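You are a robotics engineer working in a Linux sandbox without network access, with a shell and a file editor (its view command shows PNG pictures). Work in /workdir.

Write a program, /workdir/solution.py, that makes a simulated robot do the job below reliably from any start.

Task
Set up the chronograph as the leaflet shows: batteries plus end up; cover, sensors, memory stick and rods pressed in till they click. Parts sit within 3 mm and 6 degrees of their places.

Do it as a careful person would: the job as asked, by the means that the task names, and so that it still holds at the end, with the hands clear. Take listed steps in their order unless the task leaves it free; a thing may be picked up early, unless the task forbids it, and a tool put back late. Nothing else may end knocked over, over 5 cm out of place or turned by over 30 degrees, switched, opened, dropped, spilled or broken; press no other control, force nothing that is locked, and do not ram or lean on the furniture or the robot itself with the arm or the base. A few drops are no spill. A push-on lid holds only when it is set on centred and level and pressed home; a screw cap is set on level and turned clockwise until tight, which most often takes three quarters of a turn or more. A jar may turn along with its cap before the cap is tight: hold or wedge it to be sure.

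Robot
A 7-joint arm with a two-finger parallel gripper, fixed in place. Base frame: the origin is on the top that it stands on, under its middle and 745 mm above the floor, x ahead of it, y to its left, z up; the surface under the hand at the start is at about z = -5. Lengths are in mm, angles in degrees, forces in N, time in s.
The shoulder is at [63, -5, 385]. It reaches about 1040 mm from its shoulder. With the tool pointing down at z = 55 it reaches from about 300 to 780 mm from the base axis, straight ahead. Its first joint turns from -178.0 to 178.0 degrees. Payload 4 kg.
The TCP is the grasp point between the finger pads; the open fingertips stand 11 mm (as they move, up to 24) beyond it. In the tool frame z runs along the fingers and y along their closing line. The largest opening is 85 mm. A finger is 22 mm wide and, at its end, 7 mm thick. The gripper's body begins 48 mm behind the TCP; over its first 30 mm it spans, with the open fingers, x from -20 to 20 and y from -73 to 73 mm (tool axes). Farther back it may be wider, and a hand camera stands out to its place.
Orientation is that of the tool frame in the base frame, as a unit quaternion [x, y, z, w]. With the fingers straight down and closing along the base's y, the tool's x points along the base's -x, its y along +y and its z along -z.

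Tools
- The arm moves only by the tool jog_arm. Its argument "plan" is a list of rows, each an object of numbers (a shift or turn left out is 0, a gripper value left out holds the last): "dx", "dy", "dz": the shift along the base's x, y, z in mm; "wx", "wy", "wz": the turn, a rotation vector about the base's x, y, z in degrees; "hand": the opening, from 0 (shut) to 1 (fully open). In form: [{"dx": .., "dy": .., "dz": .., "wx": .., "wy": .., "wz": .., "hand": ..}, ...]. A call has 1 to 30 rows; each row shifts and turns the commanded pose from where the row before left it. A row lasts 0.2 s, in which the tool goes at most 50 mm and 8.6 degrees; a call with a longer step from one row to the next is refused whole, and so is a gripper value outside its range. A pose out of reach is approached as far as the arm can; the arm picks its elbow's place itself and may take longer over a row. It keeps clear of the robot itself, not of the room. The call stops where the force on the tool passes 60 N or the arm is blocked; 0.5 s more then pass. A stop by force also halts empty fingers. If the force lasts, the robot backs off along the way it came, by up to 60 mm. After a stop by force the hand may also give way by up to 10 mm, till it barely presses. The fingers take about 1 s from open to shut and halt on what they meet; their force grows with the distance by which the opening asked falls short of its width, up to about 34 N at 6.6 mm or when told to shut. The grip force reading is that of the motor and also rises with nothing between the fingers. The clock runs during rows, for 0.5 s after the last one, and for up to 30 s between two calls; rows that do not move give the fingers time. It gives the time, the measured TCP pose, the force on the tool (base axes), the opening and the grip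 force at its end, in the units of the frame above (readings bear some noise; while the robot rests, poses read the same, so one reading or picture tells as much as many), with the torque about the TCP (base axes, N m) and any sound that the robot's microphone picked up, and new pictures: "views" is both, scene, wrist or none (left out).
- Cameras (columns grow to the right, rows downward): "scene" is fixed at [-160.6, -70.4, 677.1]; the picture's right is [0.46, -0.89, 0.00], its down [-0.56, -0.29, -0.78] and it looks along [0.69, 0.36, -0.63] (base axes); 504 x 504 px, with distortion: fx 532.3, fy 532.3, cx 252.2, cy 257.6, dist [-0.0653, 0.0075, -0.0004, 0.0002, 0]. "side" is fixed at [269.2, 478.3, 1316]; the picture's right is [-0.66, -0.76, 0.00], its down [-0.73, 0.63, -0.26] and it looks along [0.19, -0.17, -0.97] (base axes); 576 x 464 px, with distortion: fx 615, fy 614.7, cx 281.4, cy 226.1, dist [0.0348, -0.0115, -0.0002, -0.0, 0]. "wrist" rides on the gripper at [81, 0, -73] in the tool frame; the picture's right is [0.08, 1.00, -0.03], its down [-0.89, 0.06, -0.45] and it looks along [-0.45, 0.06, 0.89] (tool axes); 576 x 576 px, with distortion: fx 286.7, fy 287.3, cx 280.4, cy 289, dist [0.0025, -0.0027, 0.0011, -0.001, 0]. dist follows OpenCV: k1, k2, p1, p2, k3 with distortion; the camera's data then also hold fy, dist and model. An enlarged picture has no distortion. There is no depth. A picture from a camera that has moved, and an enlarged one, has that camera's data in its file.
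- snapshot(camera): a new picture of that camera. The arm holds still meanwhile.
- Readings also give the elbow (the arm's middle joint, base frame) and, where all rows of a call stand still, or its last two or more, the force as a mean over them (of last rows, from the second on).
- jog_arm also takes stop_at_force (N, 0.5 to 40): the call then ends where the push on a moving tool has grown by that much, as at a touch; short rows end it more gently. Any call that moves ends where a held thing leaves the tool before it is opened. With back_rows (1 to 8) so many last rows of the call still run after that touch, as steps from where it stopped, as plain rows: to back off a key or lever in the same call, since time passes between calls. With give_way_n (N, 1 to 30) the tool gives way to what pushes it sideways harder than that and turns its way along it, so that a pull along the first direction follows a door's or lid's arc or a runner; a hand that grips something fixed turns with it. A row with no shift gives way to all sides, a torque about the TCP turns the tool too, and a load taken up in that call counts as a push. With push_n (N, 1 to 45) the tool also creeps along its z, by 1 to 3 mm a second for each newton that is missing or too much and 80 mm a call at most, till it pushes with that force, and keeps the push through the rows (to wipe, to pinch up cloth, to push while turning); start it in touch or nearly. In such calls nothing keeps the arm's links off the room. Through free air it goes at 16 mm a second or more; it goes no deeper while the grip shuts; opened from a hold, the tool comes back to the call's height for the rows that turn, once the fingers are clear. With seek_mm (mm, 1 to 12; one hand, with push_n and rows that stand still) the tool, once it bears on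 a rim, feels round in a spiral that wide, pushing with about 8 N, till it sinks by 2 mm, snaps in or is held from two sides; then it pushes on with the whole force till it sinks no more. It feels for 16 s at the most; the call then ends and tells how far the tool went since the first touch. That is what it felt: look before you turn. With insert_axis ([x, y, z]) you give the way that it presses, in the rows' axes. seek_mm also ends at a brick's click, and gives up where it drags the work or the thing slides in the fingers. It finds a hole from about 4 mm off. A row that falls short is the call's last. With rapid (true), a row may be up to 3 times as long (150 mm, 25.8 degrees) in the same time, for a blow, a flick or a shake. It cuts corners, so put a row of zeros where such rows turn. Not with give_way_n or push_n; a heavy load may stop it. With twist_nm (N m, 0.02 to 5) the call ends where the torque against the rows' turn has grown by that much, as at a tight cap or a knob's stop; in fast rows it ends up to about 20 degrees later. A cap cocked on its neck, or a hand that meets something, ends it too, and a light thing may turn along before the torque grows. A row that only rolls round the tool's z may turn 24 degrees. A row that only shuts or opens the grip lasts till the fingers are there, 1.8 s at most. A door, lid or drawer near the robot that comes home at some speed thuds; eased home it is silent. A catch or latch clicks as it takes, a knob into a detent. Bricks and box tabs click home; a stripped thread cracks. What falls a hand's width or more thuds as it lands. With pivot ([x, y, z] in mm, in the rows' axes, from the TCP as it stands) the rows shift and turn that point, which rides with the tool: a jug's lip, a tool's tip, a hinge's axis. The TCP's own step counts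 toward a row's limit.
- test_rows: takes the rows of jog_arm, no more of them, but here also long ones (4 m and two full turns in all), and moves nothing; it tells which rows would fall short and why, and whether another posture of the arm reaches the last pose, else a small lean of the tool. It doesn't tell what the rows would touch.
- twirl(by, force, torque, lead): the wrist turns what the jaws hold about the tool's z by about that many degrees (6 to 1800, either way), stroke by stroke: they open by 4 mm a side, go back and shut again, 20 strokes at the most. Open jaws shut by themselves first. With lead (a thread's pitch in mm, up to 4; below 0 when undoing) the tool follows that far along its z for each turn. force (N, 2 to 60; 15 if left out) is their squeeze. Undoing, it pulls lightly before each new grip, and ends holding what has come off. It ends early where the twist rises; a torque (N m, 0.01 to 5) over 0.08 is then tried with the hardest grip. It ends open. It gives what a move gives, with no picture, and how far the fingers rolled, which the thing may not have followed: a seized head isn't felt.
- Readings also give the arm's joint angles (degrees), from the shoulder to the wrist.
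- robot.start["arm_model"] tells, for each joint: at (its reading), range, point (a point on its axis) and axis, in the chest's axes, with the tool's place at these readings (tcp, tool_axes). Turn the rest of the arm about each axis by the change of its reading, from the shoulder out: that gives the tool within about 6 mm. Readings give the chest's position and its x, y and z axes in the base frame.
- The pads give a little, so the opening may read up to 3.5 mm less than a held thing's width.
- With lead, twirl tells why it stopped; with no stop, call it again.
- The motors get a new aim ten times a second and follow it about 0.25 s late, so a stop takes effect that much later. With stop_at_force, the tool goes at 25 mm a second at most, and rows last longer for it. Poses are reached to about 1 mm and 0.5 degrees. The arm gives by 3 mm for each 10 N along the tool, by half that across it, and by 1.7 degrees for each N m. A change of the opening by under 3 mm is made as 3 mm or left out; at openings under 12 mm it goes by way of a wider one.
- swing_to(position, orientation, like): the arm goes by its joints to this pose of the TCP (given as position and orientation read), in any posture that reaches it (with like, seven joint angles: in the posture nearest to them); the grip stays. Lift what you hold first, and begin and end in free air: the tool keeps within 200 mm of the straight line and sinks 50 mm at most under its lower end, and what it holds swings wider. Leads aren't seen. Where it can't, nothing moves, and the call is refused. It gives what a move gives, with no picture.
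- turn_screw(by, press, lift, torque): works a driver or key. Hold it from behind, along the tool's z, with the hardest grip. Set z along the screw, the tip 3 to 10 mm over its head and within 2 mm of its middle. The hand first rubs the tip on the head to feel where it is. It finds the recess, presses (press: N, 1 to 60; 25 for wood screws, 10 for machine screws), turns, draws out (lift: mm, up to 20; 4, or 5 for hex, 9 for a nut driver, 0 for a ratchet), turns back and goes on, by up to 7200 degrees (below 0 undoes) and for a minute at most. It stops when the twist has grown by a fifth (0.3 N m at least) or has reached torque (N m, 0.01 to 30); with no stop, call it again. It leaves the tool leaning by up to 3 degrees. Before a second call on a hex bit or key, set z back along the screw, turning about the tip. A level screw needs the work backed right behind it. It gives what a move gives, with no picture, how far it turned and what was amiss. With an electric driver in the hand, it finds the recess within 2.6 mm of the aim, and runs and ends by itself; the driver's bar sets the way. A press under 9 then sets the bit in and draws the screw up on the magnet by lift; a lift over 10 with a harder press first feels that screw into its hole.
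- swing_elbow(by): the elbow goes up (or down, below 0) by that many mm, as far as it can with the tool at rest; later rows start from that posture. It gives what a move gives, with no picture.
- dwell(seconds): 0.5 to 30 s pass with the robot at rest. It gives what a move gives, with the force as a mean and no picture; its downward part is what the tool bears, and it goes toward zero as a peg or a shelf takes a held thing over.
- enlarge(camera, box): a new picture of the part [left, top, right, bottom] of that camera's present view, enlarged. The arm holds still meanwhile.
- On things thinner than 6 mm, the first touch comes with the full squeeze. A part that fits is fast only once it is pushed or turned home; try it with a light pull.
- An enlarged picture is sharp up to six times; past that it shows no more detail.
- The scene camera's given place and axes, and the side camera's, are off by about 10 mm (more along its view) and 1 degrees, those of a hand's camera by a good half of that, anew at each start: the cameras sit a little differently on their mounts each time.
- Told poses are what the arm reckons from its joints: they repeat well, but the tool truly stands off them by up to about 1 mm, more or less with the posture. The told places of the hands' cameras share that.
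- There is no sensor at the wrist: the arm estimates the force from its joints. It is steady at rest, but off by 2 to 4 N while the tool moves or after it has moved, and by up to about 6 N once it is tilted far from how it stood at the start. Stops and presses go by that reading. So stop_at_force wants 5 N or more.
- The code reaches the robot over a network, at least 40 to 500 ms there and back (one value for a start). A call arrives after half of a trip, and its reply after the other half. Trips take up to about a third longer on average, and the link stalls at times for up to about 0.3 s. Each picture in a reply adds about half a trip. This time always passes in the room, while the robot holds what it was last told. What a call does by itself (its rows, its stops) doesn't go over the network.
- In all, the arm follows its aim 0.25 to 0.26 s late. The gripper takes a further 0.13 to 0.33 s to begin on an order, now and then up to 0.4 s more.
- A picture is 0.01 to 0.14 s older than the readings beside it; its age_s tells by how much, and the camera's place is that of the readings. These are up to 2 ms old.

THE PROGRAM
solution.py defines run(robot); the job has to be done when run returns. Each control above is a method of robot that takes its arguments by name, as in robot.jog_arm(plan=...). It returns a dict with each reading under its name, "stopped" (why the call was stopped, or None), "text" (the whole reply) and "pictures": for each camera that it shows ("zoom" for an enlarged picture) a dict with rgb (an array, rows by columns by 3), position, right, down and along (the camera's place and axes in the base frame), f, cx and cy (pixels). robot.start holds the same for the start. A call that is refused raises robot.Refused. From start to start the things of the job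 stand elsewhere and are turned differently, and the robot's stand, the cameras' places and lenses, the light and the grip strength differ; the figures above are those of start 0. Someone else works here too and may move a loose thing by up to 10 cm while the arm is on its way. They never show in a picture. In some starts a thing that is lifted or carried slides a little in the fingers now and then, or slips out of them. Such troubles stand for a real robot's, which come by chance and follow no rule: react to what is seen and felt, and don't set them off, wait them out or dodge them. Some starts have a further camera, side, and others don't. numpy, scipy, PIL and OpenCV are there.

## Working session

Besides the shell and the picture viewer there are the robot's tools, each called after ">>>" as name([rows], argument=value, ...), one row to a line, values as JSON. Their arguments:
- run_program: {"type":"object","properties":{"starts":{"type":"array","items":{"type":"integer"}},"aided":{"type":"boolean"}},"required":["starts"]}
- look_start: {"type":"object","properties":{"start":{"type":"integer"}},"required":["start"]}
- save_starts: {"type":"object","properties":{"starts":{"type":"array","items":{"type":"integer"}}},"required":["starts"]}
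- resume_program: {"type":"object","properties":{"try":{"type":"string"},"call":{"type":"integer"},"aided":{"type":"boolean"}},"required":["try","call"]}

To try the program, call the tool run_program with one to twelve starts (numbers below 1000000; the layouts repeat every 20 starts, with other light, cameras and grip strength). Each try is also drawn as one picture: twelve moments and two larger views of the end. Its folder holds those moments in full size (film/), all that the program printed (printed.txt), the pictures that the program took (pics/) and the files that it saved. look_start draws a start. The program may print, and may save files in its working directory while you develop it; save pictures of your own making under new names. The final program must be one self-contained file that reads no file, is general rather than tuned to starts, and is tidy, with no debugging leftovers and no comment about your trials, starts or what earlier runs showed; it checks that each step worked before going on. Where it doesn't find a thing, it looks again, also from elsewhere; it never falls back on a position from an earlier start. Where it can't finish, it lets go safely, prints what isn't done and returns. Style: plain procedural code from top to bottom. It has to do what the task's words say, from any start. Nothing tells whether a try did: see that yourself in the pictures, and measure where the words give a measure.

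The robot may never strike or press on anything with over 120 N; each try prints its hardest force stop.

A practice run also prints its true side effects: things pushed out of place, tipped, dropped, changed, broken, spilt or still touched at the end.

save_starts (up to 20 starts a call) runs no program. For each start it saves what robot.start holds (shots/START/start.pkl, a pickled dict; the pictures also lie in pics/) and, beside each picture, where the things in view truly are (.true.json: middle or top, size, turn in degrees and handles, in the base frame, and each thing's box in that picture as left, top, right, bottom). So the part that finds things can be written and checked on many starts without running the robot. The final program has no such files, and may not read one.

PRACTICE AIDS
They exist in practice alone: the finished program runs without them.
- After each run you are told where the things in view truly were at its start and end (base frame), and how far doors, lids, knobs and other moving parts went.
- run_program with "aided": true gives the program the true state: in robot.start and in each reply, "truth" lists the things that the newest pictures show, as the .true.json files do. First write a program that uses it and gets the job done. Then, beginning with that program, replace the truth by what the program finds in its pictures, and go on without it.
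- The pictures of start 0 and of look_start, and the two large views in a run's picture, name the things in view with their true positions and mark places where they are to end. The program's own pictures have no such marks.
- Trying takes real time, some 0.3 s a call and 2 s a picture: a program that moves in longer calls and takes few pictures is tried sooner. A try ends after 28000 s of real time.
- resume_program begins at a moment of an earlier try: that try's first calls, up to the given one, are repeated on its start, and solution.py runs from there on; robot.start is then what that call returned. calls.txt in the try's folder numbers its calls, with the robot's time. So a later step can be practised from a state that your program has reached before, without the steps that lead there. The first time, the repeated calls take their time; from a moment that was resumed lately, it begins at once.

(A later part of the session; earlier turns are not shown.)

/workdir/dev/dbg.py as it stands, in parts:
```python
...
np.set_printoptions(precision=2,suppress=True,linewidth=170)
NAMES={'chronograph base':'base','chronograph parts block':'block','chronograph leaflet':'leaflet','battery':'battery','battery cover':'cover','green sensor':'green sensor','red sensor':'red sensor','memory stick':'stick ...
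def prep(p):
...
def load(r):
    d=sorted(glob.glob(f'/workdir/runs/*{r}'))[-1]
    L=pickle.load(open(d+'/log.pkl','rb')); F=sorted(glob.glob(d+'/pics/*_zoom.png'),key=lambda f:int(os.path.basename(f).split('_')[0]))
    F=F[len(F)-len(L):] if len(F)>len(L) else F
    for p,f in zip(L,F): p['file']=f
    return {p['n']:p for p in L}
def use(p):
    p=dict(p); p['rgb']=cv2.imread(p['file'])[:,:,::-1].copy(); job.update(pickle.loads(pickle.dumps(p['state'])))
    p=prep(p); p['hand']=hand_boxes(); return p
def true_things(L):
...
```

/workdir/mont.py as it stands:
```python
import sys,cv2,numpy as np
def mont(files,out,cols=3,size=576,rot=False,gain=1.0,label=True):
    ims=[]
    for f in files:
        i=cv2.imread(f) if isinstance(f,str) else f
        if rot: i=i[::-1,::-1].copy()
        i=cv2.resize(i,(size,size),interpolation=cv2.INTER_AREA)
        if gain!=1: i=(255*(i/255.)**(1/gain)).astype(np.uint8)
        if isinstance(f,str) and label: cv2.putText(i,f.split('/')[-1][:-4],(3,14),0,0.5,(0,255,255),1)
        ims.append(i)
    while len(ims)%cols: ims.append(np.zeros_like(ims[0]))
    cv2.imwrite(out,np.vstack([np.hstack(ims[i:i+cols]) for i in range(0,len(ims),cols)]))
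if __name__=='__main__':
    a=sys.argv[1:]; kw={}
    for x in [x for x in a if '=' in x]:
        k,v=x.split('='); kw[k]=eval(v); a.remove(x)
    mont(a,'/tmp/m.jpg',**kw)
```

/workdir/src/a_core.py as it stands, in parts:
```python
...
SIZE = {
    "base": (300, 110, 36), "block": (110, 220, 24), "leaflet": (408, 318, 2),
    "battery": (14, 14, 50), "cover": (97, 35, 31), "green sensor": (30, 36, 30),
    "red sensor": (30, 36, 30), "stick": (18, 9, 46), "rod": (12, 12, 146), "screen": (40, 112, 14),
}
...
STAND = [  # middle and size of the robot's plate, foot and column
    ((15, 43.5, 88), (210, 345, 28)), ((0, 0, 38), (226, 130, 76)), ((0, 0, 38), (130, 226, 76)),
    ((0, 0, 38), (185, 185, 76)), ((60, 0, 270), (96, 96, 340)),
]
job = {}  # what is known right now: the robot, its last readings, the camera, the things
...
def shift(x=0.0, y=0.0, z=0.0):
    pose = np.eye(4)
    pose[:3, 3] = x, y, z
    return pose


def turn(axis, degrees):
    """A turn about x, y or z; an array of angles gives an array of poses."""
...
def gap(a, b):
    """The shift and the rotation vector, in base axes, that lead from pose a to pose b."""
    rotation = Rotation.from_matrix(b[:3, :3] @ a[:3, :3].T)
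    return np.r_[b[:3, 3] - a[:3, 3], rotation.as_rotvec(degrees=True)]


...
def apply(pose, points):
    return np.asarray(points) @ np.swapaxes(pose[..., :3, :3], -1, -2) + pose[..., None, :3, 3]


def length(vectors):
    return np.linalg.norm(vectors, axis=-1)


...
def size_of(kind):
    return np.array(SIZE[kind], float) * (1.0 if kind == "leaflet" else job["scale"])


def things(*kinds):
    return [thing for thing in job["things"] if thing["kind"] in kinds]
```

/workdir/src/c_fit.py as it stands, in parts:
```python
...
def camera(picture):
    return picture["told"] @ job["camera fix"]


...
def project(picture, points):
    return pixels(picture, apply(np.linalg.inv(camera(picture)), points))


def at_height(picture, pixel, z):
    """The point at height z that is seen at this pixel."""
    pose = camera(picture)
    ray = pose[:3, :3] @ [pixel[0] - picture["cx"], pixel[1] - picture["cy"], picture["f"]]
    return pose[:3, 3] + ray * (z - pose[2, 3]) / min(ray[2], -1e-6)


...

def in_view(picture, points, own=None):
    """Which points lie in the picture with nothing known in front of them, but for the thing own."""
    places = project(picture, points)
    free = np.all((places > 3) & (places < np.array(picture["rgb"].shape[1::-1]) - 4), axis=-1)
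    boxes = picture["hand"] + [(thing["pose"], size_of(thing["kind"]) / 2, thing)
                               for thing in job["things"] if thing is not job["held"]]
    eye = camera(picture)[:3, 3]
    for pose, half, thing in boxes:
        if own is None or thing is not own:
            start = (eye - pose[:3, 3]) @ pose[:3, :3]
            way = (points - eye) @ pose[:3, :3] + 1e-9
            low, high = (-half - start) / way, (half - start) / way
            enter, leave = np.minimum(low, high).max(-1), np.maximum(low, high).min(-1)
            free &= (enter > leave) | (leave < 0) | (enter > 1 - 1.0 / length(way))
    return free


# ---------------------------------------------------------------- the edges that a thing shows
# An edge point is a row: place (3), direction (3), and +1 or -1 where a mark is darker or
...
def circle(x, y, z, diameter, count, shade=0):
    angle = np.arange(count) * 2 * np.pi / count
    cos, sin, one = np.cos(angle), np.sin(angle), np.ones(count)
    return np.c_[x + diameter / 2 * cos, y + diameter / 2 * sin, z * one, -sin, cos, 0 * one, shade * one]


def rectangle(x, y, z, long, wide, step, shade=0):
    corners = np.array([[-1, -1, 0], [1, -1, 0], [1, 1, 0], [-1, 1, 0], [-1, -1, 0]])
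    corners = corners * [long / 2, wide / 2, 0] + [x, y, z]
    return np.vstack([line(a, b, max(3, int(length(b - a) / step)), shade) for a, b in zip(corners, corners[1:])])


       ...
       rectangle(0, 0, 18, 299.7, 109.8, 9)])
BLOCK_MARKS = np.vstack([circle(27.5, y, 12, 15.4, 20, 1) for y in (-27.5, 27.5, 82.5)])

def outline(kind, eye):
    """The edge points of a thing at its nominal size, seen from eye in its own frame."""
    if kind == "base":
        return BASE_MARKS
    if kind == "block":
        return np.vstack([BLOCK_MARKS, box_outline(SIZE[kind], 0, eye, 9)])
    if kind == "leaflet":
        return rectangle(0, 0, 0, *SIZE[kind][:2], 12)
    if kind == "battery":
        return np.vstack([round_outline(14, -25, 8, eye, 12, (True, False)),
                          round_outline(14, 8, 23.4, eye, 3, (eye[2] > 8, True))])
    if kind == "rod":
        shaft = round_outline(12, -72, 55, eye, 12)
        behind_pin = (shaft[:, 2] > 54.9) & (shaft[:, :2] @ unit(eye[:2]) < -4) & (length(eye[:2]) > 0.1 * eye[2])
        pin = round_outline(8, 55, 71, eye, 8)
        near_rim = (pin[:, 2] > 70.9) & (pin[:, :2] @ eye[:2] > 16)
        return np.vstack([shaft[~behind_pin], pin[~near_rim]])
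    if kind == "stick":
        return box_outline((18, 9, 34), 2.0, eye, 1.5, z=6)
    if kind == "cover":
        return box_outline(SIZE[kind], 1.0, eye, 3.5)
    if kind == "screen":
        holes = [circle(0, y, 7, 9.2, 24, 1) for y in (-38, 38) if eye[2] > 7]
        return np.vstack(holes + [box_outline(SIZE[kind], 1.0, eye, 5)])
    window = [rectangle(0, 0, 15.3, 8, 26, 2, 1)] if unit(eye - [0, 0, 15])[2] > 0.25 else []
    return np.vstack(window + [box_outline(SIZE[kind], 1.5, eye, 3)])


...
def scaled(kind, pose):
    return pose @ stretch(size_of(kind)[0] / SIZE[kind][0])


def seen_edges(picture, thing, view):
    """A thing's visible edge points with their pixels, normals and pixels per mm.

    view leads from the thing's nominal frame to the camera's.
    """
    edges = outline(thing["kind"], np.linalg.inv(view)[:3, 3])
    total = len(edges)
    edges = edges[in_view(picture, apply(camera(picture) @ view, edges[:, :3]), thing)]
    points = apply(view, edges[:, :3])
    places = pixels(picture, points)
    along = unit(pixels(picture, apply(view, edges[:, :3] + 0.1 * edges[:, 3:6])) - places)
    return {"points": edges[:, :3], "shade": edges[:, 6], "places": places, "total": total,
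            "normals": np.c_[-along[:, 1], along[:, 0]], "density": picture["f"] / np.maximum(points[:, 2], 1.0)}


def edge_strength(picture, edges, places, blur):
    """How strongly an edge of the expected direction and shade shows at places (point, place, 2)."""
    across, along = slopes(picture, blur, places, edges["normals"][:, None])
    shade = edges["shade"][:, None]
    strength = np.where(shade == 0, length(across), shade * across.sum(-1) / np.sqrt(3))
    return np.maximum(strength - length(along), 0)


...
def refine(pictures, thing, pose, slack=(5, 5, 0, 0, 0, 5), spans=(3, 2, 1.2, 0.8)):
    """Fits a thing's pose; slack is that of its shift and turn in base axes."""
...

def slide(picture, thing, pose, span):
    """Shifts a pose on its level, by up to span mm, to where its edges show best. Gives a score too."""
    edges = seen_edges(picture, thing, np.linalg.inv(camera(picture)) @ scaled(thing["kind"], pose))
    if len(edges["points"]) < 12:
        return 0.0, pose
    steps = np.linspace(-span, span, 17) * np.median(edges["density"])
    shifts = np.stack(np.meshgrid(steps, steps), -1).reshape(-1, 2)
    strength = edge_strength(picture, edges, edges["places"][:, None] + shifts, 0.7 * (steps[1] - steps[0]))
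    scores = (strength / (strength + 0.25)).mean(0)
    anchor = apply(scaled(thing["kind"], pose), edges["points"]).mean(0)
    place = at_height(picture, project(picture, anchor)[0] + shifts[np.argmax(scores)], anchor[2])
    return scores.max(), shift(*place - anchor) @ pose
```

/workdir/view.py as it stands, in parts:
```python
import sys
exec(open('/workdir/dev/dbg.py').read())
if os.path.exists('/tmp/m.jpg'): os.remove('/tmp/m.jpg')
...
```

View /tmp/m.jpg

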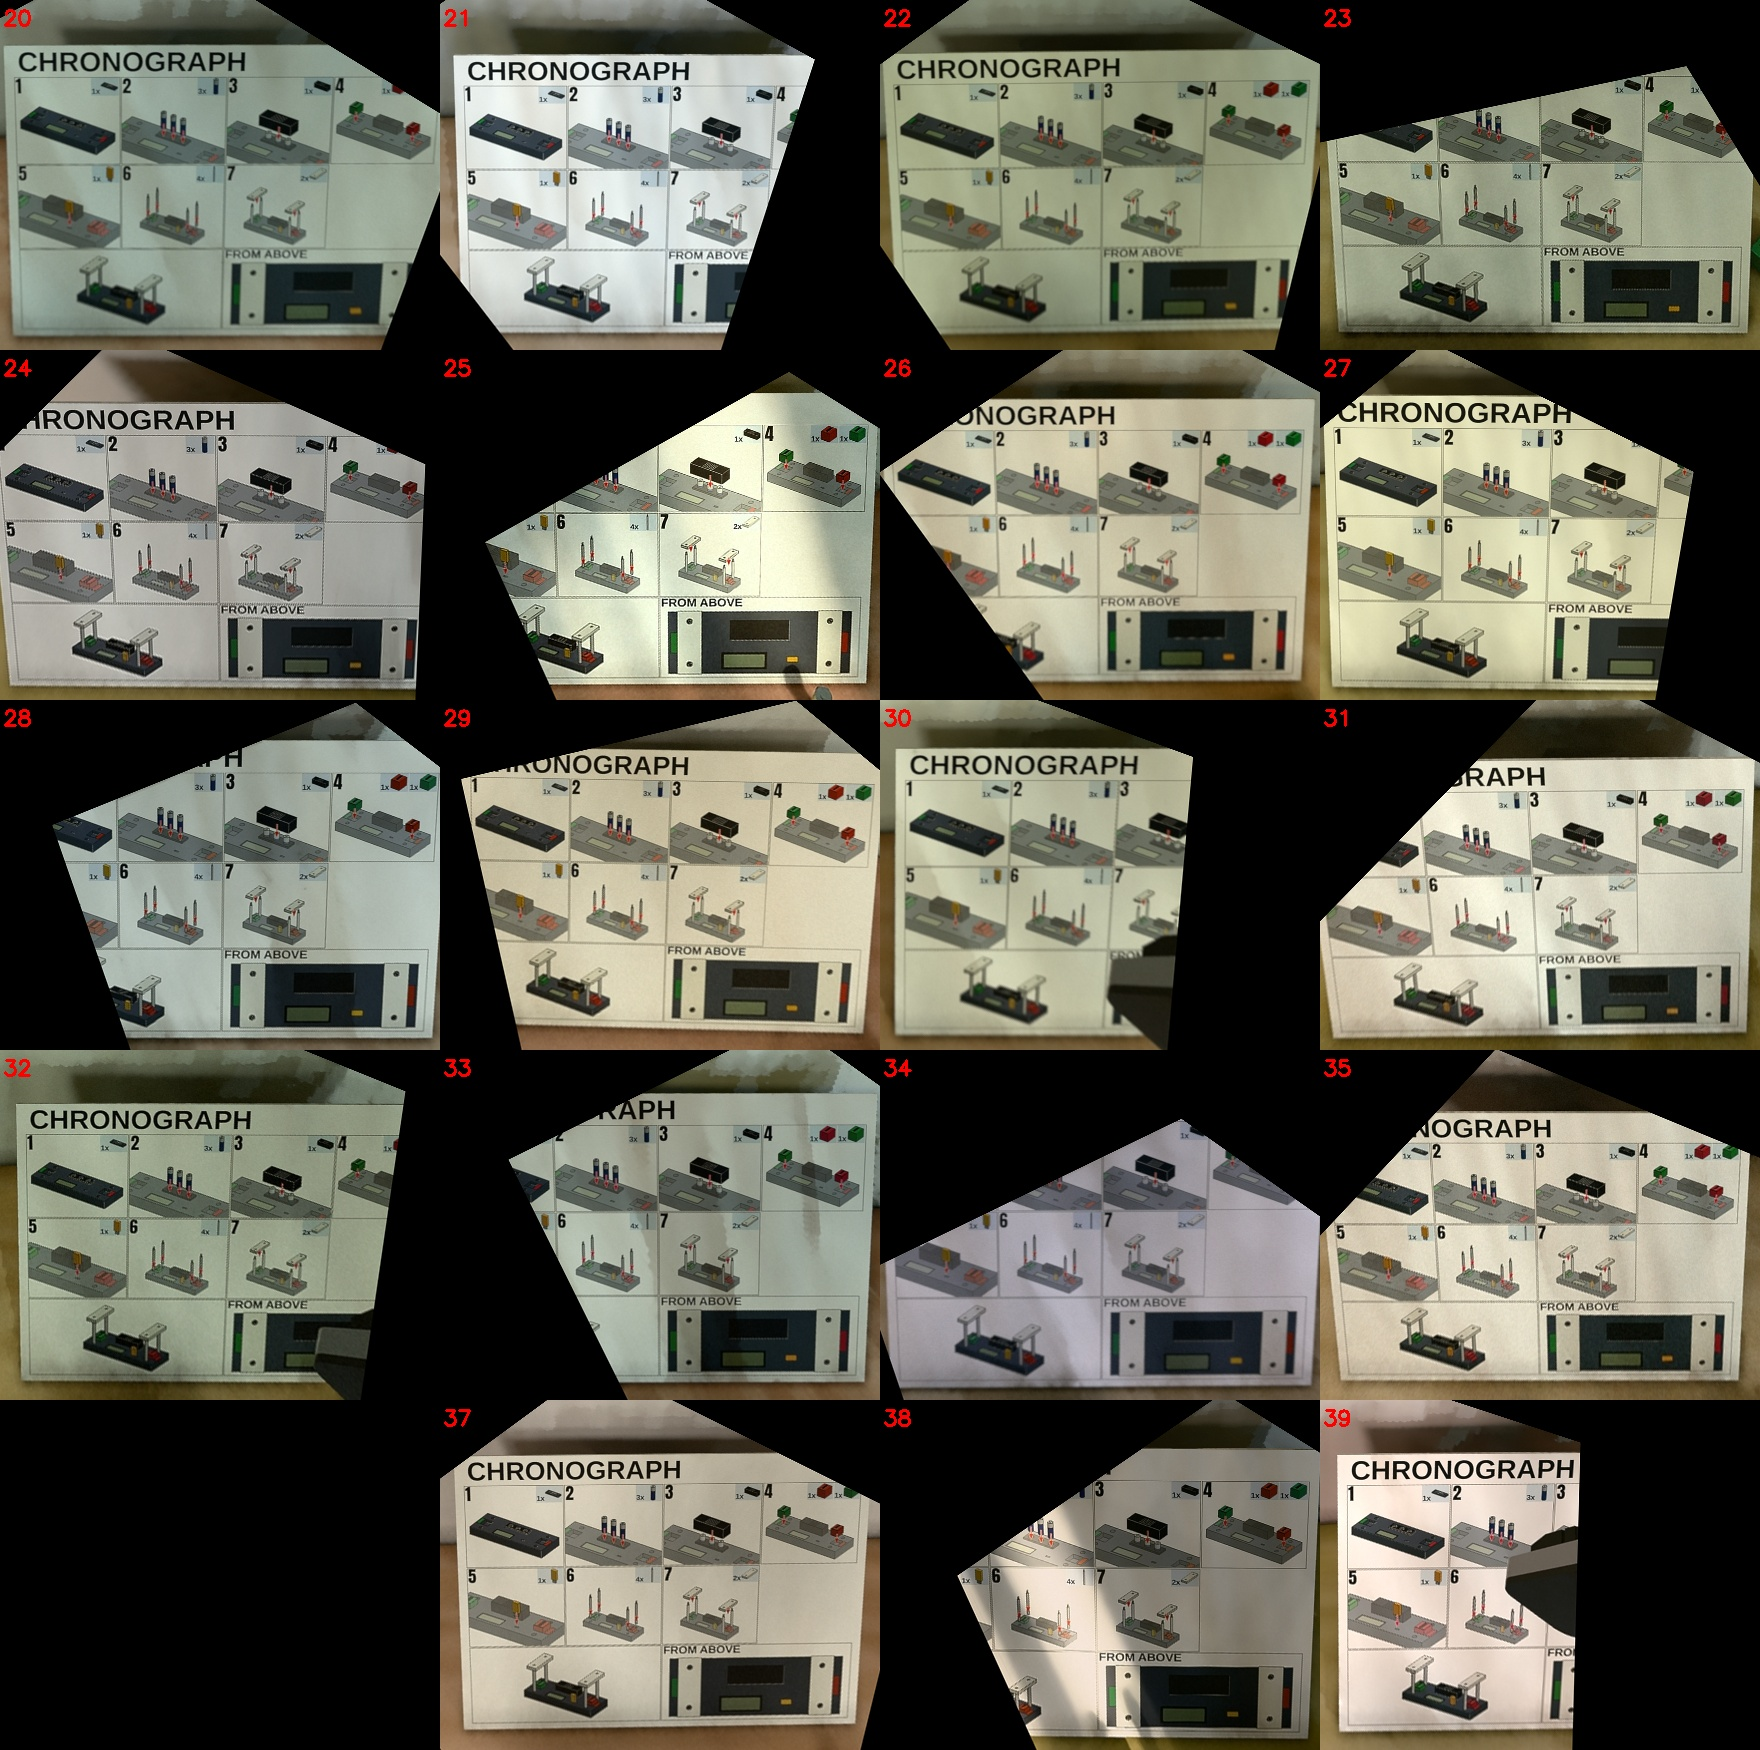

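```bash
cd /workdir && python3 - <<'E'
import re
s=open('src/a_core.py').read()
s=s.replace('"leaflet": (408, 318, 2)','"leaflet": (404, 315, 2)')
s=s.replace('''(1.0 if kind == "leaflet" else job["scale"])''','''job["leaflet scale" if kind == "leaflet" else "scale"]''')
open('src/a_core.py','w').write(s)
s=open('src/c_fit.py').read()
a=s.index('def in_view'); b=s.index('# ---------------------------------------------------------------- the edges that')
s=s[:a]+'''def in_view(picture, points, own=None):
    """Which points lie in the picture with nothing known in front of them, but for the thing own."""
    places = project(picture, points)
    inside = np.all((places > 3) & (places < np.array(picture["rgb"].shape[1::-1]) - 4), axis=-1)
    boxes = picture["hand"] + [(shift(*middle), np.array(size) / 2, None) for middle, size in STAND]
    boxes += [(thing["pose"], size_of(thing["kind"]) / 2, thing) for thing in job["things"] if thing is not job["held"]]
    boxes = [box for box in boxes if own is None or box[2] is not own]
    frames, half = np.linalg.inv([box[0] for box in boxes]), np.array([box[1] for box in boxes])[:, None]
    start = apply(frames, camera(picture)[None, :3, 3])
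    way = apply(frames, points) - start + 1e-9
    low, high = (-half - start) / way, (half - start) / way
    enter, leave = np.minimum(low, high).max(-1), np.maximum(low, high).min(-1)
    return inside & np.all((enter > leave) | (leave < 0) | (enter > 1 - 1.0 / length(way)), axis=0)


'''+s[b:]
s=s.replace('''        return rectangle(0, 0, 0, *SIZE[kind][:2], 12)
''','''        return LEAFLET_MARKS
''')
s=s.replace('''BLOCK_MARKS = np''','''LEAFLET_MARKS = np.vstack([rectangle(0, 0, 1, 404, 315, 16, -1), rectangle(101.5, -114.5, 1, 112, 63, 8, 1)])
BLOCK_MARKS = np''')
a=s.index('def slide(')
s=s[:a]+'''def slide(picture, thing, pose, span):
    """Shifts a pose on its level, by up to span mm, to where its edges show best. Gives a score too."""
    edges = seen_edges(picture, thing, np.linalg.inv(camera(picture)) @ scaled(thing["kind"], pose), most=130)
    if len(edges["points"]) < 12:
        return 0.0, pose
    steps = np.linspace(-span, span, 15) * np.median(edges["density"])
    shifts = np.stack(np.meshgrid(steps, steps), -1).reshape(-1, 2)
    strength = edge_strength(picture, edges, edges["places"][:, None] + shifts, 0.7 * (steps[1] - steps[0]))
    scores = (strength / (strength + 0.25)).sum(0) / (len(strength) + 0.15 * edges["total"])
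    anchor = apply(scaled(thing["kind"], pose), edges["points"]).mean(0)
    place = at_height(picture, project(picture, anchor)[0] + shifts[np.argmax(scores)], anchor[2])
    return scores.max(), shift(*place - anchor) @ pose
'''
s=s.replace('def seen_edges(picture, thing, view):','def seen_edges(picture, thing, view, most=1000):')
s=s.replace('''    total = len(edges)
''','''    edges = edges[::1 + len(edges) // most]
    total = len(edges)
''')
open('src/c_fit.py','w').write(s+'\n\n')
E
cat > src/d_find.py <<'E'
# ---------------------------------------------------------------- finding things

RED, GREEN, BLUE, YELLOW, DARK = (1, -1, 0), (-0.8, 1, -0.2), (-1, 0, 1), (0.8, 0.7, -1), (-0.7, -0.3, 0)
PATCHES = {  # what catches the eye on a thing: its colour, radius and place, and how sure that place is
    "base": [(RED, 9, (140, 0, 18), 16), (GREEN, 9, (-140, 0, 18), 16)],
    "leaflet": [(DARK, 40, (101.5, -114.5, 1), 35)],
    "block": [(DARK, 7, (27.5, 27.5, 12), 8), (DARK, 7, (27.5, 82.5, 12), 8)],
    "screen": [(DARK, 4.5, (0, 38, 7), 6)], "cover": [(DARK, 28, (0, 0, 0), 28)],
    "green sensor": [(GREEN, 19, (0, 0, 0), 12)], "red sensor": [(RED, 19, (0, 0, 0), 12)],
    "battery": [(BLUE, 8, (0, 0, -8), 8)], "stick": [(YELLOW, 9, (0, 0, 6), 10)], "rod": [(DARK, 5, (0, 0, 63), 8)],
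}


def patches(picture, colour, radius):
    """The pixels at which round patches of that colour stand out most, each with its contrast."""
    eye = camera(picture)
    shrink = max(1.0, radius * picture["f"] * -eye[2, 2] / (eye[2, 3] - job["table"]) / 4)
    small = cv2.resize(picture["tone"] @ np.float32(colour), None, None, 1 / shrink, 1 / shrink, cv2.INTER_AREA)
    small = cv2.GaussianBlur(small, (0, 0), 1.6)
    ring = [np.pad(small, 9, "edge")[9 + int(v):, 9 + int(u):][:len(small), :small.shape[1]]
            for u, v in circle(0, 0, 0, 17, 12)[:, :2]]
    contrast = cv2.GaussianBlur(small - np.sort(ring, axis=0)[8], (0, 0), 1.2)
    rows, columns = np.nonzero((contrast == cv2.dilate(contrast, np.ones((9, 9)))) & (contrast > 0.1))
    found = [(contrast[v, u], (np.array([u, v]) + 0.5) * shrink - 0.5) for v, u in zip(rows, columns)]
    return sorted(found, key=lambda patch: -patch[0])[:40]


def rests(kind, fallen):
    """The poses in which a thing can rest on the level z = 0, but for its turn about z."""
    turns = [turn("x", 54 if kind == "leaflet" else 0)]
    if fallen:
        turns += [turn("y", 90)] + ([] if kind in ("battery", "rod", "screen") else [turn("x", 90), turn("x", 180)])
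    return [shift(z=np.abs(rest[2, :3]) @ size_of(kind) / 2) @ rest for rest in turns]


def level_at(point):
    """The height of what a thing dropped there comes to lie on."""
    for thing in things("base", "block"):
        half = size_of(thing["kind"]) / 2
        if np.all(np.abs(apply(np.linalg.inv(thing["pose"]), point)[0, :2]) < half[:2]):
            return thing["pose"][2, 3] + half[2]
    return job["table"]


def leads(pictures, kind, fallen):
    """Places worth a closer look, the most striking first."""
    found = []
    for picture in pictures:
        for index, (colour, radius, place, span) in enumerate(PATCHES[kind]):
            for contrast, pixel in patches(picture, colour, radius):
                for face, rest in enumerate(rests(kind, fallen)):
                    anchor = apply(scaled(kind, rest), place)[0]
                    point = at_height(picture, pixel, job["table"] + anchor[2] + 30 * fallen)
                    point = at_height(picture, pixel, level_at(point) + anchor[2]) if fallen else point
                    if length(point[:2]) < 1100 and in_view(picture, point[None])[0]:
                        found.append({"contrast": contrast, "picture": picture, "point": point, "span": span,
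                                      "rest": shift(*-anchor) @ rest, "sort": (index, face)})
    return sorted(found, key=lambda lead: -lead["contrast"])


def follow(lead, kind, height_slack):
    """The pose that suits a lead best, and the share of its edges that the picture bears out."""
    thing, rest, picture = {"kind": kind}, lead["rest"], lead["picture"]
    across = length((np.abs(rest[:3, :3]) @ size_of(kind))[:2])
    count = 1 if kind in ("battery", "rod") and rest[2, 2] > 0.9 else int(np.clip(across / 2, 25, 75))
    poses = shift(*lead["point"]) @ turn("z", np.arange(count) * 360 / count) @ rest
    tries = sorted((slide(picture, thing, pose, lead["span"]) for pose in poses), key=lambda one: -one[0])
    spans = (lead["span"] / 3, lead["span"] / 4, 2, 1.5, 1.2)
    fits = [refine([picture], thing, pose, (8, 8, height_slack, 0, 0, 8), spans) for _, pose in tries[:2]]
    return max(fits, key=lambda one: one[1]) + (tries[0][0],)


E
cat > dev/t_find.py <<'E'
exec(open('/workdir/dev/dbg.py').read())
import time
kinds=sys.argv[1].split(',')
for s in eval(sys.argv[2]):
    L=load(f'start{s}'); T=true_things(L); last=L[max(L)]['state']
    pics=[use(p) for p in L.values() if p['tag'].startswith('survey') and p['f']>400]
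    job['leaflet scale']=1
    for kind in kinds:
        if kind!='base':
            for k in('camera fix','scale','table'): job[k]=last[k]
            job['things']=[t for t in T if t['kind'] in(('base',) if kind=='leaflet' else ('base','leaflet'))]
            for t in things('leaflet'): job['leaflet scale']=t['t']['size'][0]/404
        t0=time.time(); LD=leads(pics,kind,False); t1=time.time(); good={};bad=[]; done=[]
        for i,l in enumerate(LD):
            if sum(d['sort']==l['sort'] and length(d['point']-l['point'])<l['span']+6 for d in done)>=2: continue
            done.append(l)
            if len(done)>int(sys.argv[3]): break
            pose,sh,sc=follow(l,kind,25 if kind in('base','leaflet') else 0)
            d=[length(t['pose'][:3,3]-pose[:3,3]) for t in T if t['kind']==kind]+[999]
            r=f"{len(done)}:{l['contrast']:.2f}/{sc:.2f}/{sh:.2f}".replace('0.','.')
            if min(d)<(50 if kind in('base','leaflet') else 8): good.setdefault(int(np.argmin(d)),[]).append(r)
            else: bad.append((sh,r,pose[:2,3].round()))
        bad.sort(key=lambda b:-b[0])
        print(s,kind[:5],' | '.join(' '.join(v[:2]) for v in good.values()),' BAD',*[f'{b[1]}{b[2]}' for b in bad[:1]],f'{t1-t0:.1f}+{time.time()-t1:.0f}s',flush=True)
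E
export OMP_NUM_THREADS=1 OPENBLAS_NUM_THREADS=1; (python3 dev/t_find.py base,leaflet "range(20,30)" 14 > /tmp/o1 2>&1 & python3 dev/t_find.py base,leaflet "range(30,40)" 14 > /tmp/o2 2>&1; wait); cat /tmp/o1 /tmp/o2 | sort -k2,2 -s
```

```text
20 base 5:.86/.44/.72 6:.85/.51/.83  BAD 2:.95/.19/.66[78. 44.] 0.4+2s
21 base 9:.85/.30/.90 10:.85/.32/.91  BAD 1:1.12/.21/.39[100.  73.] 0.3+2s
22 base 3:.82/.38/.93 4:.80/.42/.93  BAD 5:.73/.15/.23[812.  94.] 0.3+3s
23 base 5:.77/.35/.93 6:.76/.31/.30  BAD 4:.79/.17/.26[880. 130.] 0.4+3s
24 base 1:1.13/.52/.97 2:1.13/.57/.97  BAD 5:.89/.16/.27[ 648. -356.] 0.3+2s
25 base 1:1.32/.27/.92 2:1.30/.21/.29  BAD 9:.92/.21/.41[ 25. 116.] 0.3+2s
26 base 6:.84/.30/.88 7:.83/.30/.86  BAD 9:.72/.24/.29[345. 477.] 0.2+3s
27 base 5:.88/.41/.95 6:.87/.48/.94  BAD 2:.97/.22/.26[-19. 152.] 0.2+2s
28 base 5:.85/.27/.94 6:.82/.40/.94  BAD 1:1.01/.19/.29[120.  54.] 0.3+3s
29 base 4:.67/.30/.92 5:.67/.41/.89  BAD 11:.59/.24/.27[156. 791.] 0.3+3s
30 base 6:.69/.51/.83 7:.69/.56/.84  BAD 13:.60/.15/.24[-161.  440.] 0.4+3s
31 base 1:1.20/.34/.92 2:1.19/.26/.28  BAD 8:.84/.13/.16[627.  30.] 0.3+3s
32 base 2:.96/.45/.86 3:.94/.33/.91  BAD 14:.61/.21/.31[439. 537.] 0.4+3s
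33 base 3:.94/.30/.87 4:.92/.44/.96  BAD 12:.68/.18/.27[ 56. 481.] 0.2+3s
34 base 3:.85/.45/.79 4:.85/.39/.83  BAD 10:.61/.21/.40[-17. 185.] 0.2+2s
35 base 4:.94/.29/.28 5:.94/.34/.94  BAD 2:1.09/.16/.30[ 820. -250.] 0.2+2s
36 base 2:.89/.42/.97 3:.89/.37/.97  BAD 11:.55/.16/.27[288. 465.] 0.3+3s
37 base 1:.74/.44/.96 2:.73/.46/.93  BAD 6:.61/.19/.86[72. 54.] 0.2+2s
38 base 1:.84/.51/.94 2:.83/.46/.87  BAD 8:.71/.20/.36[-31.  55.] 0.2+3s
39 base 8:.74/.29/.96 9:.73/.36/.96  BAD 2:.93/.20/.35[-25. 161.] 0.3+3s
20 leafl 3:.98/.56/.71 4:.97/.53/.78  BAD 6:.84/.32/.46[-182.  157.] 0.0+2s
21 leafl 3:.97/.53/.65 4:.97/.59/.46  BAD 11:.61/.36/.58[493. 652.] 0.1+1s
22 leafl 2:.95/.64/.65 3:.93/.64/.72  BAD 10:.57/.43/.37[167. 756.] 0.0+1s
23 leafl 4:.88/.60/.51 5:.88/.59/.55  BAD 9:.69/.22/.34[-320.  483.] 0.0+1s
24 leafl 2:1.01/.63/.89 4:.88/.62/.69  BAD 3:.94/.28/.42[80. 13.] 0.0+2s
25 leafl 6:.58/.29/.43 11:.52/.46/.68  BAD 4:.60/.24/.40[140. 500.] 0.0+1s
26 leafl 1:1.09/.66/.80 2:1.05/.55/.77  BAD 8:.61/.28/.46[421. -23.] 0.0+1s
27 leafl 3:.86/.58/.74 4:.75/.60/.92  BAD 11:.46/.30/.44[385. 615.] 0.0+2s
28 leafl 1:1.08/.50/.63 2:1.05/.57/.81  BAD 3:.99/.27/.35[-149.  238.] 0.0+1s
29 leafl 5:.75/.60/.90 8:.71/.54/.90  BAD 13:.63/.27/.34[ 71. 191.] 0.1+2s
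30 leafl 2:.90/.55/.68 4:.86/.58/.77  BAD 11:.54/.31/.49[ 693. -321.] 0.0+2s
31 leafl 6:.68/.60/.73 7:.66/.55/.67  BAD 13:.51/.29/.44[185. 700.] 0.0+2s
32 leafl 1:1.02/.61/.62 2:1.01/.65/.64  BAD 14:.53/.35/.48[645. 625.] 0.0+2s
33 leafl 3:1.03/.56/.95 4:1.01/.46/.56  BAD 5:1.00/.27/.43[-289.  140.] 0.0+1s
34 leafl 1:.92/.51/.72 5:.73/.45/.86  BAD 2:.82/.31/.38[365. 346.] 0.0+1s
35 leafl 2:.99/.48/.61 3:.97/.40/.79  BAD 11:.53/.25/.53[275. 792.] 0.0+2s
36 leafl   BAD 2:.95/.59/.91[498. 563.] 0.0+2s
37 leafl 1:.96/.60/.78 2:.95/.59/.86  BAD 12:.52/.22/.46[468. -28.] 0.0+1s
38 leafl 1:.97/.50/.64 2:.96/.58/.68  BAD 14:.43/.23/.34[-153.  329.] 0.0+2s
39 leafl 3:.87/.58/.71 4:.78/.48/.77  BAD 11:.59/.25/.46[257. 253.] 0.0+1s
```

```bash
cd /workdir && python3 - <<'E'
s=open('src/d_find.py').read()
s=s.replace('''    return max(fits, key=lambda one: one[1]) + (tries[0][0],)''','''    pose, share = max(fits, key=lambda one: one[1])
    return pose, share, slide(picture, thing, pose, 1)[0]''')
open('src/d_find.py','w').write(s)
s=open('dev/t_find.py').read()
s=s.replace("good.setdefault(int(np.argmin(d)),[]).append(r)","good.setdefault(int(np.argmin(d)),[]).append((sh*sc,r))").replace("bad.append((sh,r,","bad.append((sh*sc,r,").replace("' '.join(v[:2]) for v","max(v)[1] for v").replace(",f'{t1-t0:.1f}+{time.time()-t1:.0f}s'","")
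open('dev/t_find.py','w').write(s)
E
export OMP_NUM_THREADS=1 OPENBLAS_NUM_THREADS=1; K="block,screen,cover,red sensor,battery"; (python3 dev/t_find.py "$K" "range(20,30)" 24 > /tmp/o1 2>&1 & python3 dev/t_find.py "$K" "range(30,40)" 24 > /tmp/o2 2>&1; wait); cat /tmp/o1 /tmp/o2 | sort -k2,2 -s
```

```text
20 batte 3:1.39/.50/.63 | 5:1.34/.48/.63 | 4:1.38/.52/.76  BAD 24:.36/.43/.81[719. 273.]
21 batte 1:1.13/.53/.77 | 6:1.03/.55/.84 | 7:.99/.54/.89  BAD 15:.38/.35/.49[752. 175.]
22 batte 1:1.19/.50/.71 | 4:1.15/.46/.64 | 6:1.10/.43/.66  BAD 18:.40/.41/.66[ 590. -136.]
23 batte 3:1.34/.54/.80 | 2:1.34/.53/.77 | 5:1.22/.50/.74  BAD 8:.53/.37/.48[ 19. 586.]
24 batte 1:1.51/.59/.90 | 19:.48/.53/.86 | 21:.46/.54/.86  BAD 5:.64/.58/.77[ 331. -230.]
25 batte 1:1.25/.51/.76 | 4:.92/.54/.76 | 8:.73/.52/.79  BAD 12:.61/.42/.63[540. 270.]
26 batte 5:1.71/.56/.62 | 18:.55/.52/.78 | 7:1.62/.49/.64  BAD 22:.52/.38/.62[-273.  296.]
27 batte 1:1.26/.49/.72 | 2:.92/.46/.69 | 17:.40/.55/.94  BAD 12:.43/.38/.46[129. 276.]
28 batte 1:1.09/.55/.97 | 3:1.00/.51/.74 | 6:.69/.29/.53  BAD 23:.37/.43/.62[691. -65.]
29 batte 2:1.20/.49/.71 | 11:.35/.49/.86 | 20:.32/.46/.77  BAD 3:1.17/.58/.95[ 664. -120.]
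30 batte 6:1.23/.44/.90 | 3:1.31/.56/.80 | 5:1.29/.52/.88  BAD 9:.56/.35/.46[-45. 240.]
31 batte 20:.48/.60/.87 | 3:.92/.53/.80 | 13:.60/.62/.82  BAD 8:.63/.56/.67[ 326. -244.]
32 batte 4:1.63/.55/.77 | 12:.64/.56/.86 | 6:1.53/.60/.81  BAD 18:.56/.41/.60[680.  92.]
33 batte 1:1.25/.51/.76 | 2:1.24/.48/.71 | 3:1.23/.50/.77  BAD 12:.76/.43/.57[411. 236.]
34 batte 2:1.52/.53/.74 | 4:1.32/.44/.85 | 5:1.08/.38/.46  BAD 9:.57/.34/.48[744.  27.]
35 batte 2:1.48/.57/.85  BAD 3:.86/.53/.59[ 365. -225.]
36 batte 2:1.41/.58/.87 | 4:1.18/.51/.80 | 5:.90/.40/.53  BAD 24:.35/.38/.55[747. 238.]
37 batte 1:1.17/.53/.84 | 3:1.05/.52/.77 | 5:.86/.53/.89  BAD 8:.45/.43/.59[542. 190.]
38 batte 1:1.80/.51/.96 | 2:1.60/.62/.87 | 5:1.14/.48/.71  BAD 11:.67/.50/.60[471. -38.]
39 batte 1:1.33/.48/.75 | 3:1.24/.49/.91 | 5:1.11/.49/.72  BAD 19:.36/.55/.72[709.  52.]
20 block   BAD 8:1.42/.26/.40[-253.   34.]
21 block   BAD 21:1.26/.54/.81[724. 209.]
22 block 18:1.30/.60/.72  BAD 10:1.33/.39/.46[ 546. -259.]
23 block   BAD 18:1.27/.56/.70[ 682. -174.]
24 block 20:1.39/.71/.99  BAD 14:1.47/.57/.83[ 255. -275.]
25 block   BAD 11:1.34/.62/.81[539. 339.]
26 block   BAD 11:1.31/.65/.88[549. 287.]
27 block   BAD 23:1.20/.55/.76[644. 119.]
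28 block   BAD 21:1.23/.62/.92[678. -26.]
29 block   BAD 3:1.37/.27/.36[-37. 297.]
30 block   BAD 23:1.02/.27/.34[ 40. 592.]
31 block 6:1.47/.69/.92  BAD 2:1.51/.56/.79[ 354. -212.]
32 block   BAD 20:1.27/.56/.77[649. 194.]
33 block   BAD 16:1.23/.41/.62[488. 363.]
34 block   BAD 16:1.23/.48/.64[733.  85.]
35 block 13:1.51/.67/.97  BAD 14:1.51/.53/.76[ 223. -281.]
36 block   BAD 19:1.23/.64/.93[704. 249.]
37 block   BAD 1:1.43/.62/.94[566. 180.]
38 block 14:1.34/.63/.88  BAD 10:1.35/.44/.71[512. -34.]
39 block   BAD 18:1.18/.48/.64[700.  90.]
20 cover 3:1.38/.72/.95  BAD 17:.51/.44/.67[ 273. -552.]
21 cover 2:1.31/.74/.99  BAD 3:1.12/.46/.73[-453.  312.]
22 cover 5:.83/.62/.93  BAD 22:.48/.49/.79[-22. 511.]
23 cover 4:1.23/.72/.97  BAD 8:.77/.47/.62[799.  70.]
24 cover 2:.97/.69/.90  BAD 14:.47/.42/.57[194. 716.]
25 cover 14:.44/.61/.95  BAD 2:.87/.49/.86[627. 537.]
26 cover 4:.80/.60/.94  BAD 10:.56/.43/.58[-334.  197.]
27 cover 1:1.20/.74/.99  BAD 24:.38/.48/.63[-242.  671.]
28 cover 2:.78/.69/.99  BAD 20:.52/.60/.69[-262.  760.]
29 cover 3:1.00/.67/.99  BAD 12:.69/.39/.68[ 58. 809.]
30 cover 2:.96/.66/.92  BAD 14:.51/.51/.57[-263.  719.]
31 cover 4:.76/.63/.92  BAD 21:.40/.47/.74[-157.  974.]
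32 cover 4:.74/.60/.90  BAD 11:.54/.46/.62[ 134. -580.]
33 cover 2:.92/.60/.80  BAD 6:.69/.56/.85[-271.  255.]
34 cover 13:.48/.61/.84  BAD 6:.58/.38/.77[711. -68.]
35 cover 2:.86/.65/.75  BAD 19:.40/.45/.82[404. 614.]
36 cover 6:.78/.59/.95  BAD 11:.69/.48/.59[-209.  307.]
37 cover 16:.45/.63/.92  BAD 21:.39/.53/.53[ 531. -182.]
38 cover 3:.93/.67/.97  BAD 6:.68/.43/.66[-182.  381.]
39 cover 1:1.12/.73/.99  BAD 8:.57/.49/.73[ 105. -591.]
20 red s 3:.91/.56/.87  BAD 15:.28/.36/.55[-50. 194.]
21 red s 7:.68/.60/.89  BAD 5:.75/.38/.63[ 98. 192.]
22 red s 3:.69/.58/.83  BAD 9:.35/.34/.48[113. 244.]
23 red s 3:.69/.67/.95  BAD 7:.41/.31/.52[213. 221.]
24 red s 3:.95/.65/.96  BAD 18:.21/.30/.42[558. 604.]
25 red s 3:.72/.68/.94  BAD 16:.17/.32/.47[ 58. 196.]
26 red s 1:.87/.61/.86  BAD 21:.17/.32/.62[ 95. 197.]
27 red s 3:.86/.62/.96  BAD 12:.36/.34/.52[-26. 198.]
28 red s 6:.66/.64/.94  BAD 15:.30/.32/.46[  1. 363.]
29 red s 4:.56/.65/.96  BAD 3:.61/.65/.99[ 883. -285.]
30 red s 6:.68/.54/.74  BAD 13:.31/.37/.69[-15. 195.]
31 red s 4:.69/.62/.92  BAD 17:.31/.29/.38[194. 498.]
32 red s 5:.67/.57/.95  BAD 15:.25/.28/.39[-132.  183.]
33 red s 3:.85/.60/.94  BAD 17:.14/.30/.51[ 26. 194.]
34 red s 5:.58/.55/.72  BAD 16:.28/.28/.51[-22. 201.]
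35 red s 6:.65/.59/.88  BAD 18:.35/.32/.46[264. 447.]
36 red s 3:.80/.68/.99  BAD 23:.15/.34/.55[703. 529.]
37 red s 1:.68/.60/.96  BAD 4:.63/.35/.73[ 54. 194.]
38 red s 3:.82/.58/.96  BAD 15:.27/.30/.43[-10. 666.]
39 red s 5:.73/.58/.86  BAD 4:.87/.33/.56[ 84. 153.]
20 scree 2:1.30/.70/.74 | 11:1.17/.70/.85  BAD 12:1.15/.43/.62[-238.   91.]
21 scree 2:1.52/.70/.77 | 8:1.24/.72/.97  BAD 12:1.20/.45/.83[113. 413.]
22 scree 8:1.25/.66/.75 | 22:1.12/.71/.71  BAD 16:1.16/.35/.47[-297.  338.]
23 scree 2:1.56/.75/.94  BAD 17:1.28/.35/.62[185. 391.]
24 scree 4:1.68/.77/.97 | 8:1.62/.75/.99  BAD 16:1.17/.48/.50[ 295. -231.]
25 scree 3:2.00/.77/.94 | 15:1.14/.74/.99  BAD 24:1.06/.38/.58[438. 591.]
26 scree 1:1.62/.72/.69 | 3:1.43/.72/.81  BAD 20:1.15/.37/.52[464. 532.]
27 scree 1:1.54/.73/.92 | 6:1.38/.66/.90  BAD 23:1.01/.47/.88[396. 433.]
28 scree 6:1.49/.74/.99 | 3:1.66/.74/.97  BAD 21:1.21/.36/.58[839.  -8.]
29 scree 5:1.35/.73/.86 | 15:1.16/.71/.88  BAD 19:1.14/.40/.57[370. 252.]
30 scree 2:1.26/.72/.78 | 5:1.22/.71/.79  BAD 20:1.05/.43/.57[152. 376.]
31 scree 4:1.71/.75/.95 | 6:1.59/.75/.92  BAD 21:1.10/.29/.33[ 34. 730.]
32 scree 1:1.75/.77/.87 | 8:1.55/.75/.89  BAD 15:1.15/.36/.47[-225.  131.]
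33 scree 2:1.66/.66/.86 | 4:1.60/.75/.92  BAD 13:1.20/.34/.51[500. 337.]
34 scree 2:1.42/.71/.68 | 10:1.21/.68/.79  BAD 22:1.10/.32/.43[-151.  181.]
35 scree 1:1.75/.75/.99 | 7:1.57/.73/.98  BAD 12:1.22/.42/.66[ 559. -179.]
36 scree 2:1.52/.70/.68 | 14:1.32/.72/.96  BAD 17:1.29/.36/.38[-280.  186.]
37 scree 3:1.61/.76/.91 | 8:1.46/.73/.86  BAD 23:1.05/.40/.65[566. 528.]
38 scree 3:1.67/.76/.93 | 5:1.46/.76/.99  BAD 19:1.09/.45/.55[486.   2.]
39 scree 4:1.61/.75/.89 | 8:1.26/.71/.93  BAD 13:1.23/.36/.56[-370.  227.]
```

```bash
cd /workdir && grep -h CAL runs/009_*/log.txt runs/010_*/log.txt | cut -c1-50; grep -E "swing|cal view" runs/009_start29/log.txt | cut -c1-130; cat > /tmp/a.py <<'E'
exec(open('/workdir/dev/dbg.py').read())
for s in (29,):
    L=load(f'start{s}'); T=true_things(L); last=L[max(L)]['state']
    pics=[use(p) for p in L.values() if p['tag'].startswith('survey') and p['f']>400]
    job['leaflet scale']=1
    for k in('camera fix','scale','table'): job[k]=last[k]
    for p in pics:
        o=[]
        for t in T:
            if t['kind'] in('screen','red sensor','green sensor') and in_view(p,t['pose'][None,:3,3])[0]:
                sc,P=slide(p,t,t['pose'],12); P,sh=refine([p],t,P); o.append(f"{t['kind'][:3]}{gap(t['pose'],P)[:2].round(1)}{sh:.1f}")
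        if o: print(s,p['n'],np.round(p['position']),*o)
E
python3 /tmp/a.py
```

```text
CAL [ 0.3  -5.49  8.2  -0.09  0.46  0.27 -0.11 -0.
CAL [-1.5  -2.52 -1.28 -0.08 -0.37  0.08  1.26  0.
CAL [ 0.7   1.93 21.66 -0.47 -0.14 -0.43 -0.62 -0.
CAL [-4.13 -4.55 -4.82  0.39 -0.76  0.17  0.89 -0.
CAL [ -2.21  -4.18 -20.35  -0.47   0.36  -0.25   0
CAL [ 2.71  5.04  5.62 -0.12 -0.17  0.01  0.27 -0.
CAL [-3.45 -1.82  0.05 -0.23 -0.03 -0.49 -0.24 -0.
CAL [-0.32 -0.4   9.06  0.05 -0.18  0.77 -0.44 -0.
CAL [ 2.33 -0.75  1.97 -0.43 -0.24  0.99 -0.54  0.
CAL [-3.18  0.18 -1.5   0.12 -1.18  1.2   0.88  0.
CAL [ 2.25 -2.38 -1.12  0.01  0.58  0.49  0.02  0.
CAL [-1.69 -5.99  2.32 -0.49  0.72 -0.72  0.66 -1.
CAL [ 4.05 -4.26 -5.75 -0.61  0.44  0.75  0.34  0.
CAL [ 1.03  3.88 12.58 -0.18 -0.42 -0.25 -0.01  0.
CAL [-5.4  -3.99 -0.41 -0.55  0.01  0.08  0.48  0.
CAL [-0.99  0.84  4.64  0.23  0.26 -0.24  0.01 -0.
CAL [-2.22 -5.89 -1.06 -0.23  0.65  0.09 -1.04 -0.
CAL [-0.91 -0.23 -0.24  0.17 -0.03 -0.58  0.16 -0.
CAL [-1.05 -3.53 -7.49  0.57  0.01 -0.4  -0.6  -0.
CAL [-8.24  5.85 -0.85 -0.18  0.24  0.56 -0.55 -0.
  #2 5s swing -> [115.4, -315.6, 439.9] F [1.4, 1.8, 0.3] w 85.1 q [-103    6    0  100  -24   86  117]
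  #7 8s swing -> [314.3, -282.4, 440.2] F [-0.2, -0.1, -1.1] w 85.1 q [-68  14   0  90 -24  86 114]
  #12 10s swing -> [474.0, -118.3, 439.4] F [-2.1, -0.5, 1.0] w 85.1 q [-34  20  -1  82 -25  87 111]
  #17 13s swing -> [473.1, 118.7, 439.8] F [-1.0, 0.5, 0.2] w 85.1 q [ -1  20   0  82 -25  87 111]
  #22 16s swing -> [347.4, 319.6, 440.1] F [-2.4, 0.9, 2.7] w 85.1 q [ 29  20  -2  81 -24  87 110]
  #27 18s swing -> [129.4, 393.4, 439.6] F [-1.1, 0.9, 2.5] w 85.1 q [ 62  16   2  87 -25  86 113]
  #32 22s swing -> [365.3, -10.1, 203.6] F [-0.1, 4.0, 2.0] w 85.1 q [-10  23  -2 124  -8  39 141]
  #34 25s swing -> [350.5, -62.7, 358.6] F [2.0, 0.9, -1.1] w 85.1 q [-38   2   2 121 -29  64 110]
  #36 31s swing -> [386.6, -22.6, 164.7] F [-0.5, 0.7, 2.1] w 85.1 q [ -3  27   1 127  -1  25   2]
  #38 35s swing -> [470.0, 121.6, 167.2] F [1.4, 1.0, 1.3] w 85.1 q [ 16  30  -5 132 -57 -10   4]
  #39 38s swing -> [336.4, 40.2, 180.2] F [1.4, 3.1, 1.7] w 85.1 q [  35   33  -14  137 -117  -46   10]
  #41 43s swing -> [457.1, 171.2, 183.7] F [0.8, 2.7, -0.8] w 85.1 q [ 16  28  -9 131 -59  -4 -61]
  #42 48s swing -> [359.2, -25.1, 204.1] F [-2.5, 3.8, 1.8] w 85.1 q [   2   22    2  125    7   39 -140]
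cal view 0.72 0.99 [ 8.87  4.59 -0.73  0.44 -0.67  0.07]
cal view 0.77 0.93 [10.12 -7.94 -0.86 -0.67 -0.8  -0.18]
cal view 0.75 0.97 [-0.91 -7.39 -0.77 -0.62 -0.03  0.15]
cal view 0.76 0.95 [-7.78 -2.69 -1.17 -0.34  0.96 -0.42]
cal view 0.75 0.98 [-4.39  7.36 -0.85  0.57  0.56  0.09]
29 4 [ 156. -314.  541.] scr[ 4.3 -6.1]1.0 scr[ 4.  -7.3]1.0 gre[ 6.2 -6.4]0.9
29 5 [ 156. -314.  541.] scr[ 4.5 -6. ]1.0 scr[ 4.1 -7.3]1.0 gre[ 6.3 -6.4]0.9
29 9 [ 347. -260.  541.] gre[ 3.9 -3.5]0.9
29 10 [ 347. -260.  541.] scr[ 2.2 -3. ]0.9 scr[ 1.9 -4.2]0.9 gre[ 3.7 -3.5]1.0
29 11 [ 347. -260.  541.] scr[ 2.3 -3. ]0.9 scr[ 1.9 -4.2]0.9 red[ 0.8 -8.7]1.0
29 15 [490. -82. 541.] scr[-1.8 -0.9]0.8 scr[-2.2 -1.9]0.8 gre[-0.5 -1.3]1.0
29 16 [490. -82. 541.] scr[-1.8 -0.9]0.9 scr[-2.  -1.8]0.8 gre[-0.4 -1.3]1.0 red[-4.2 -5.7]1.0
```

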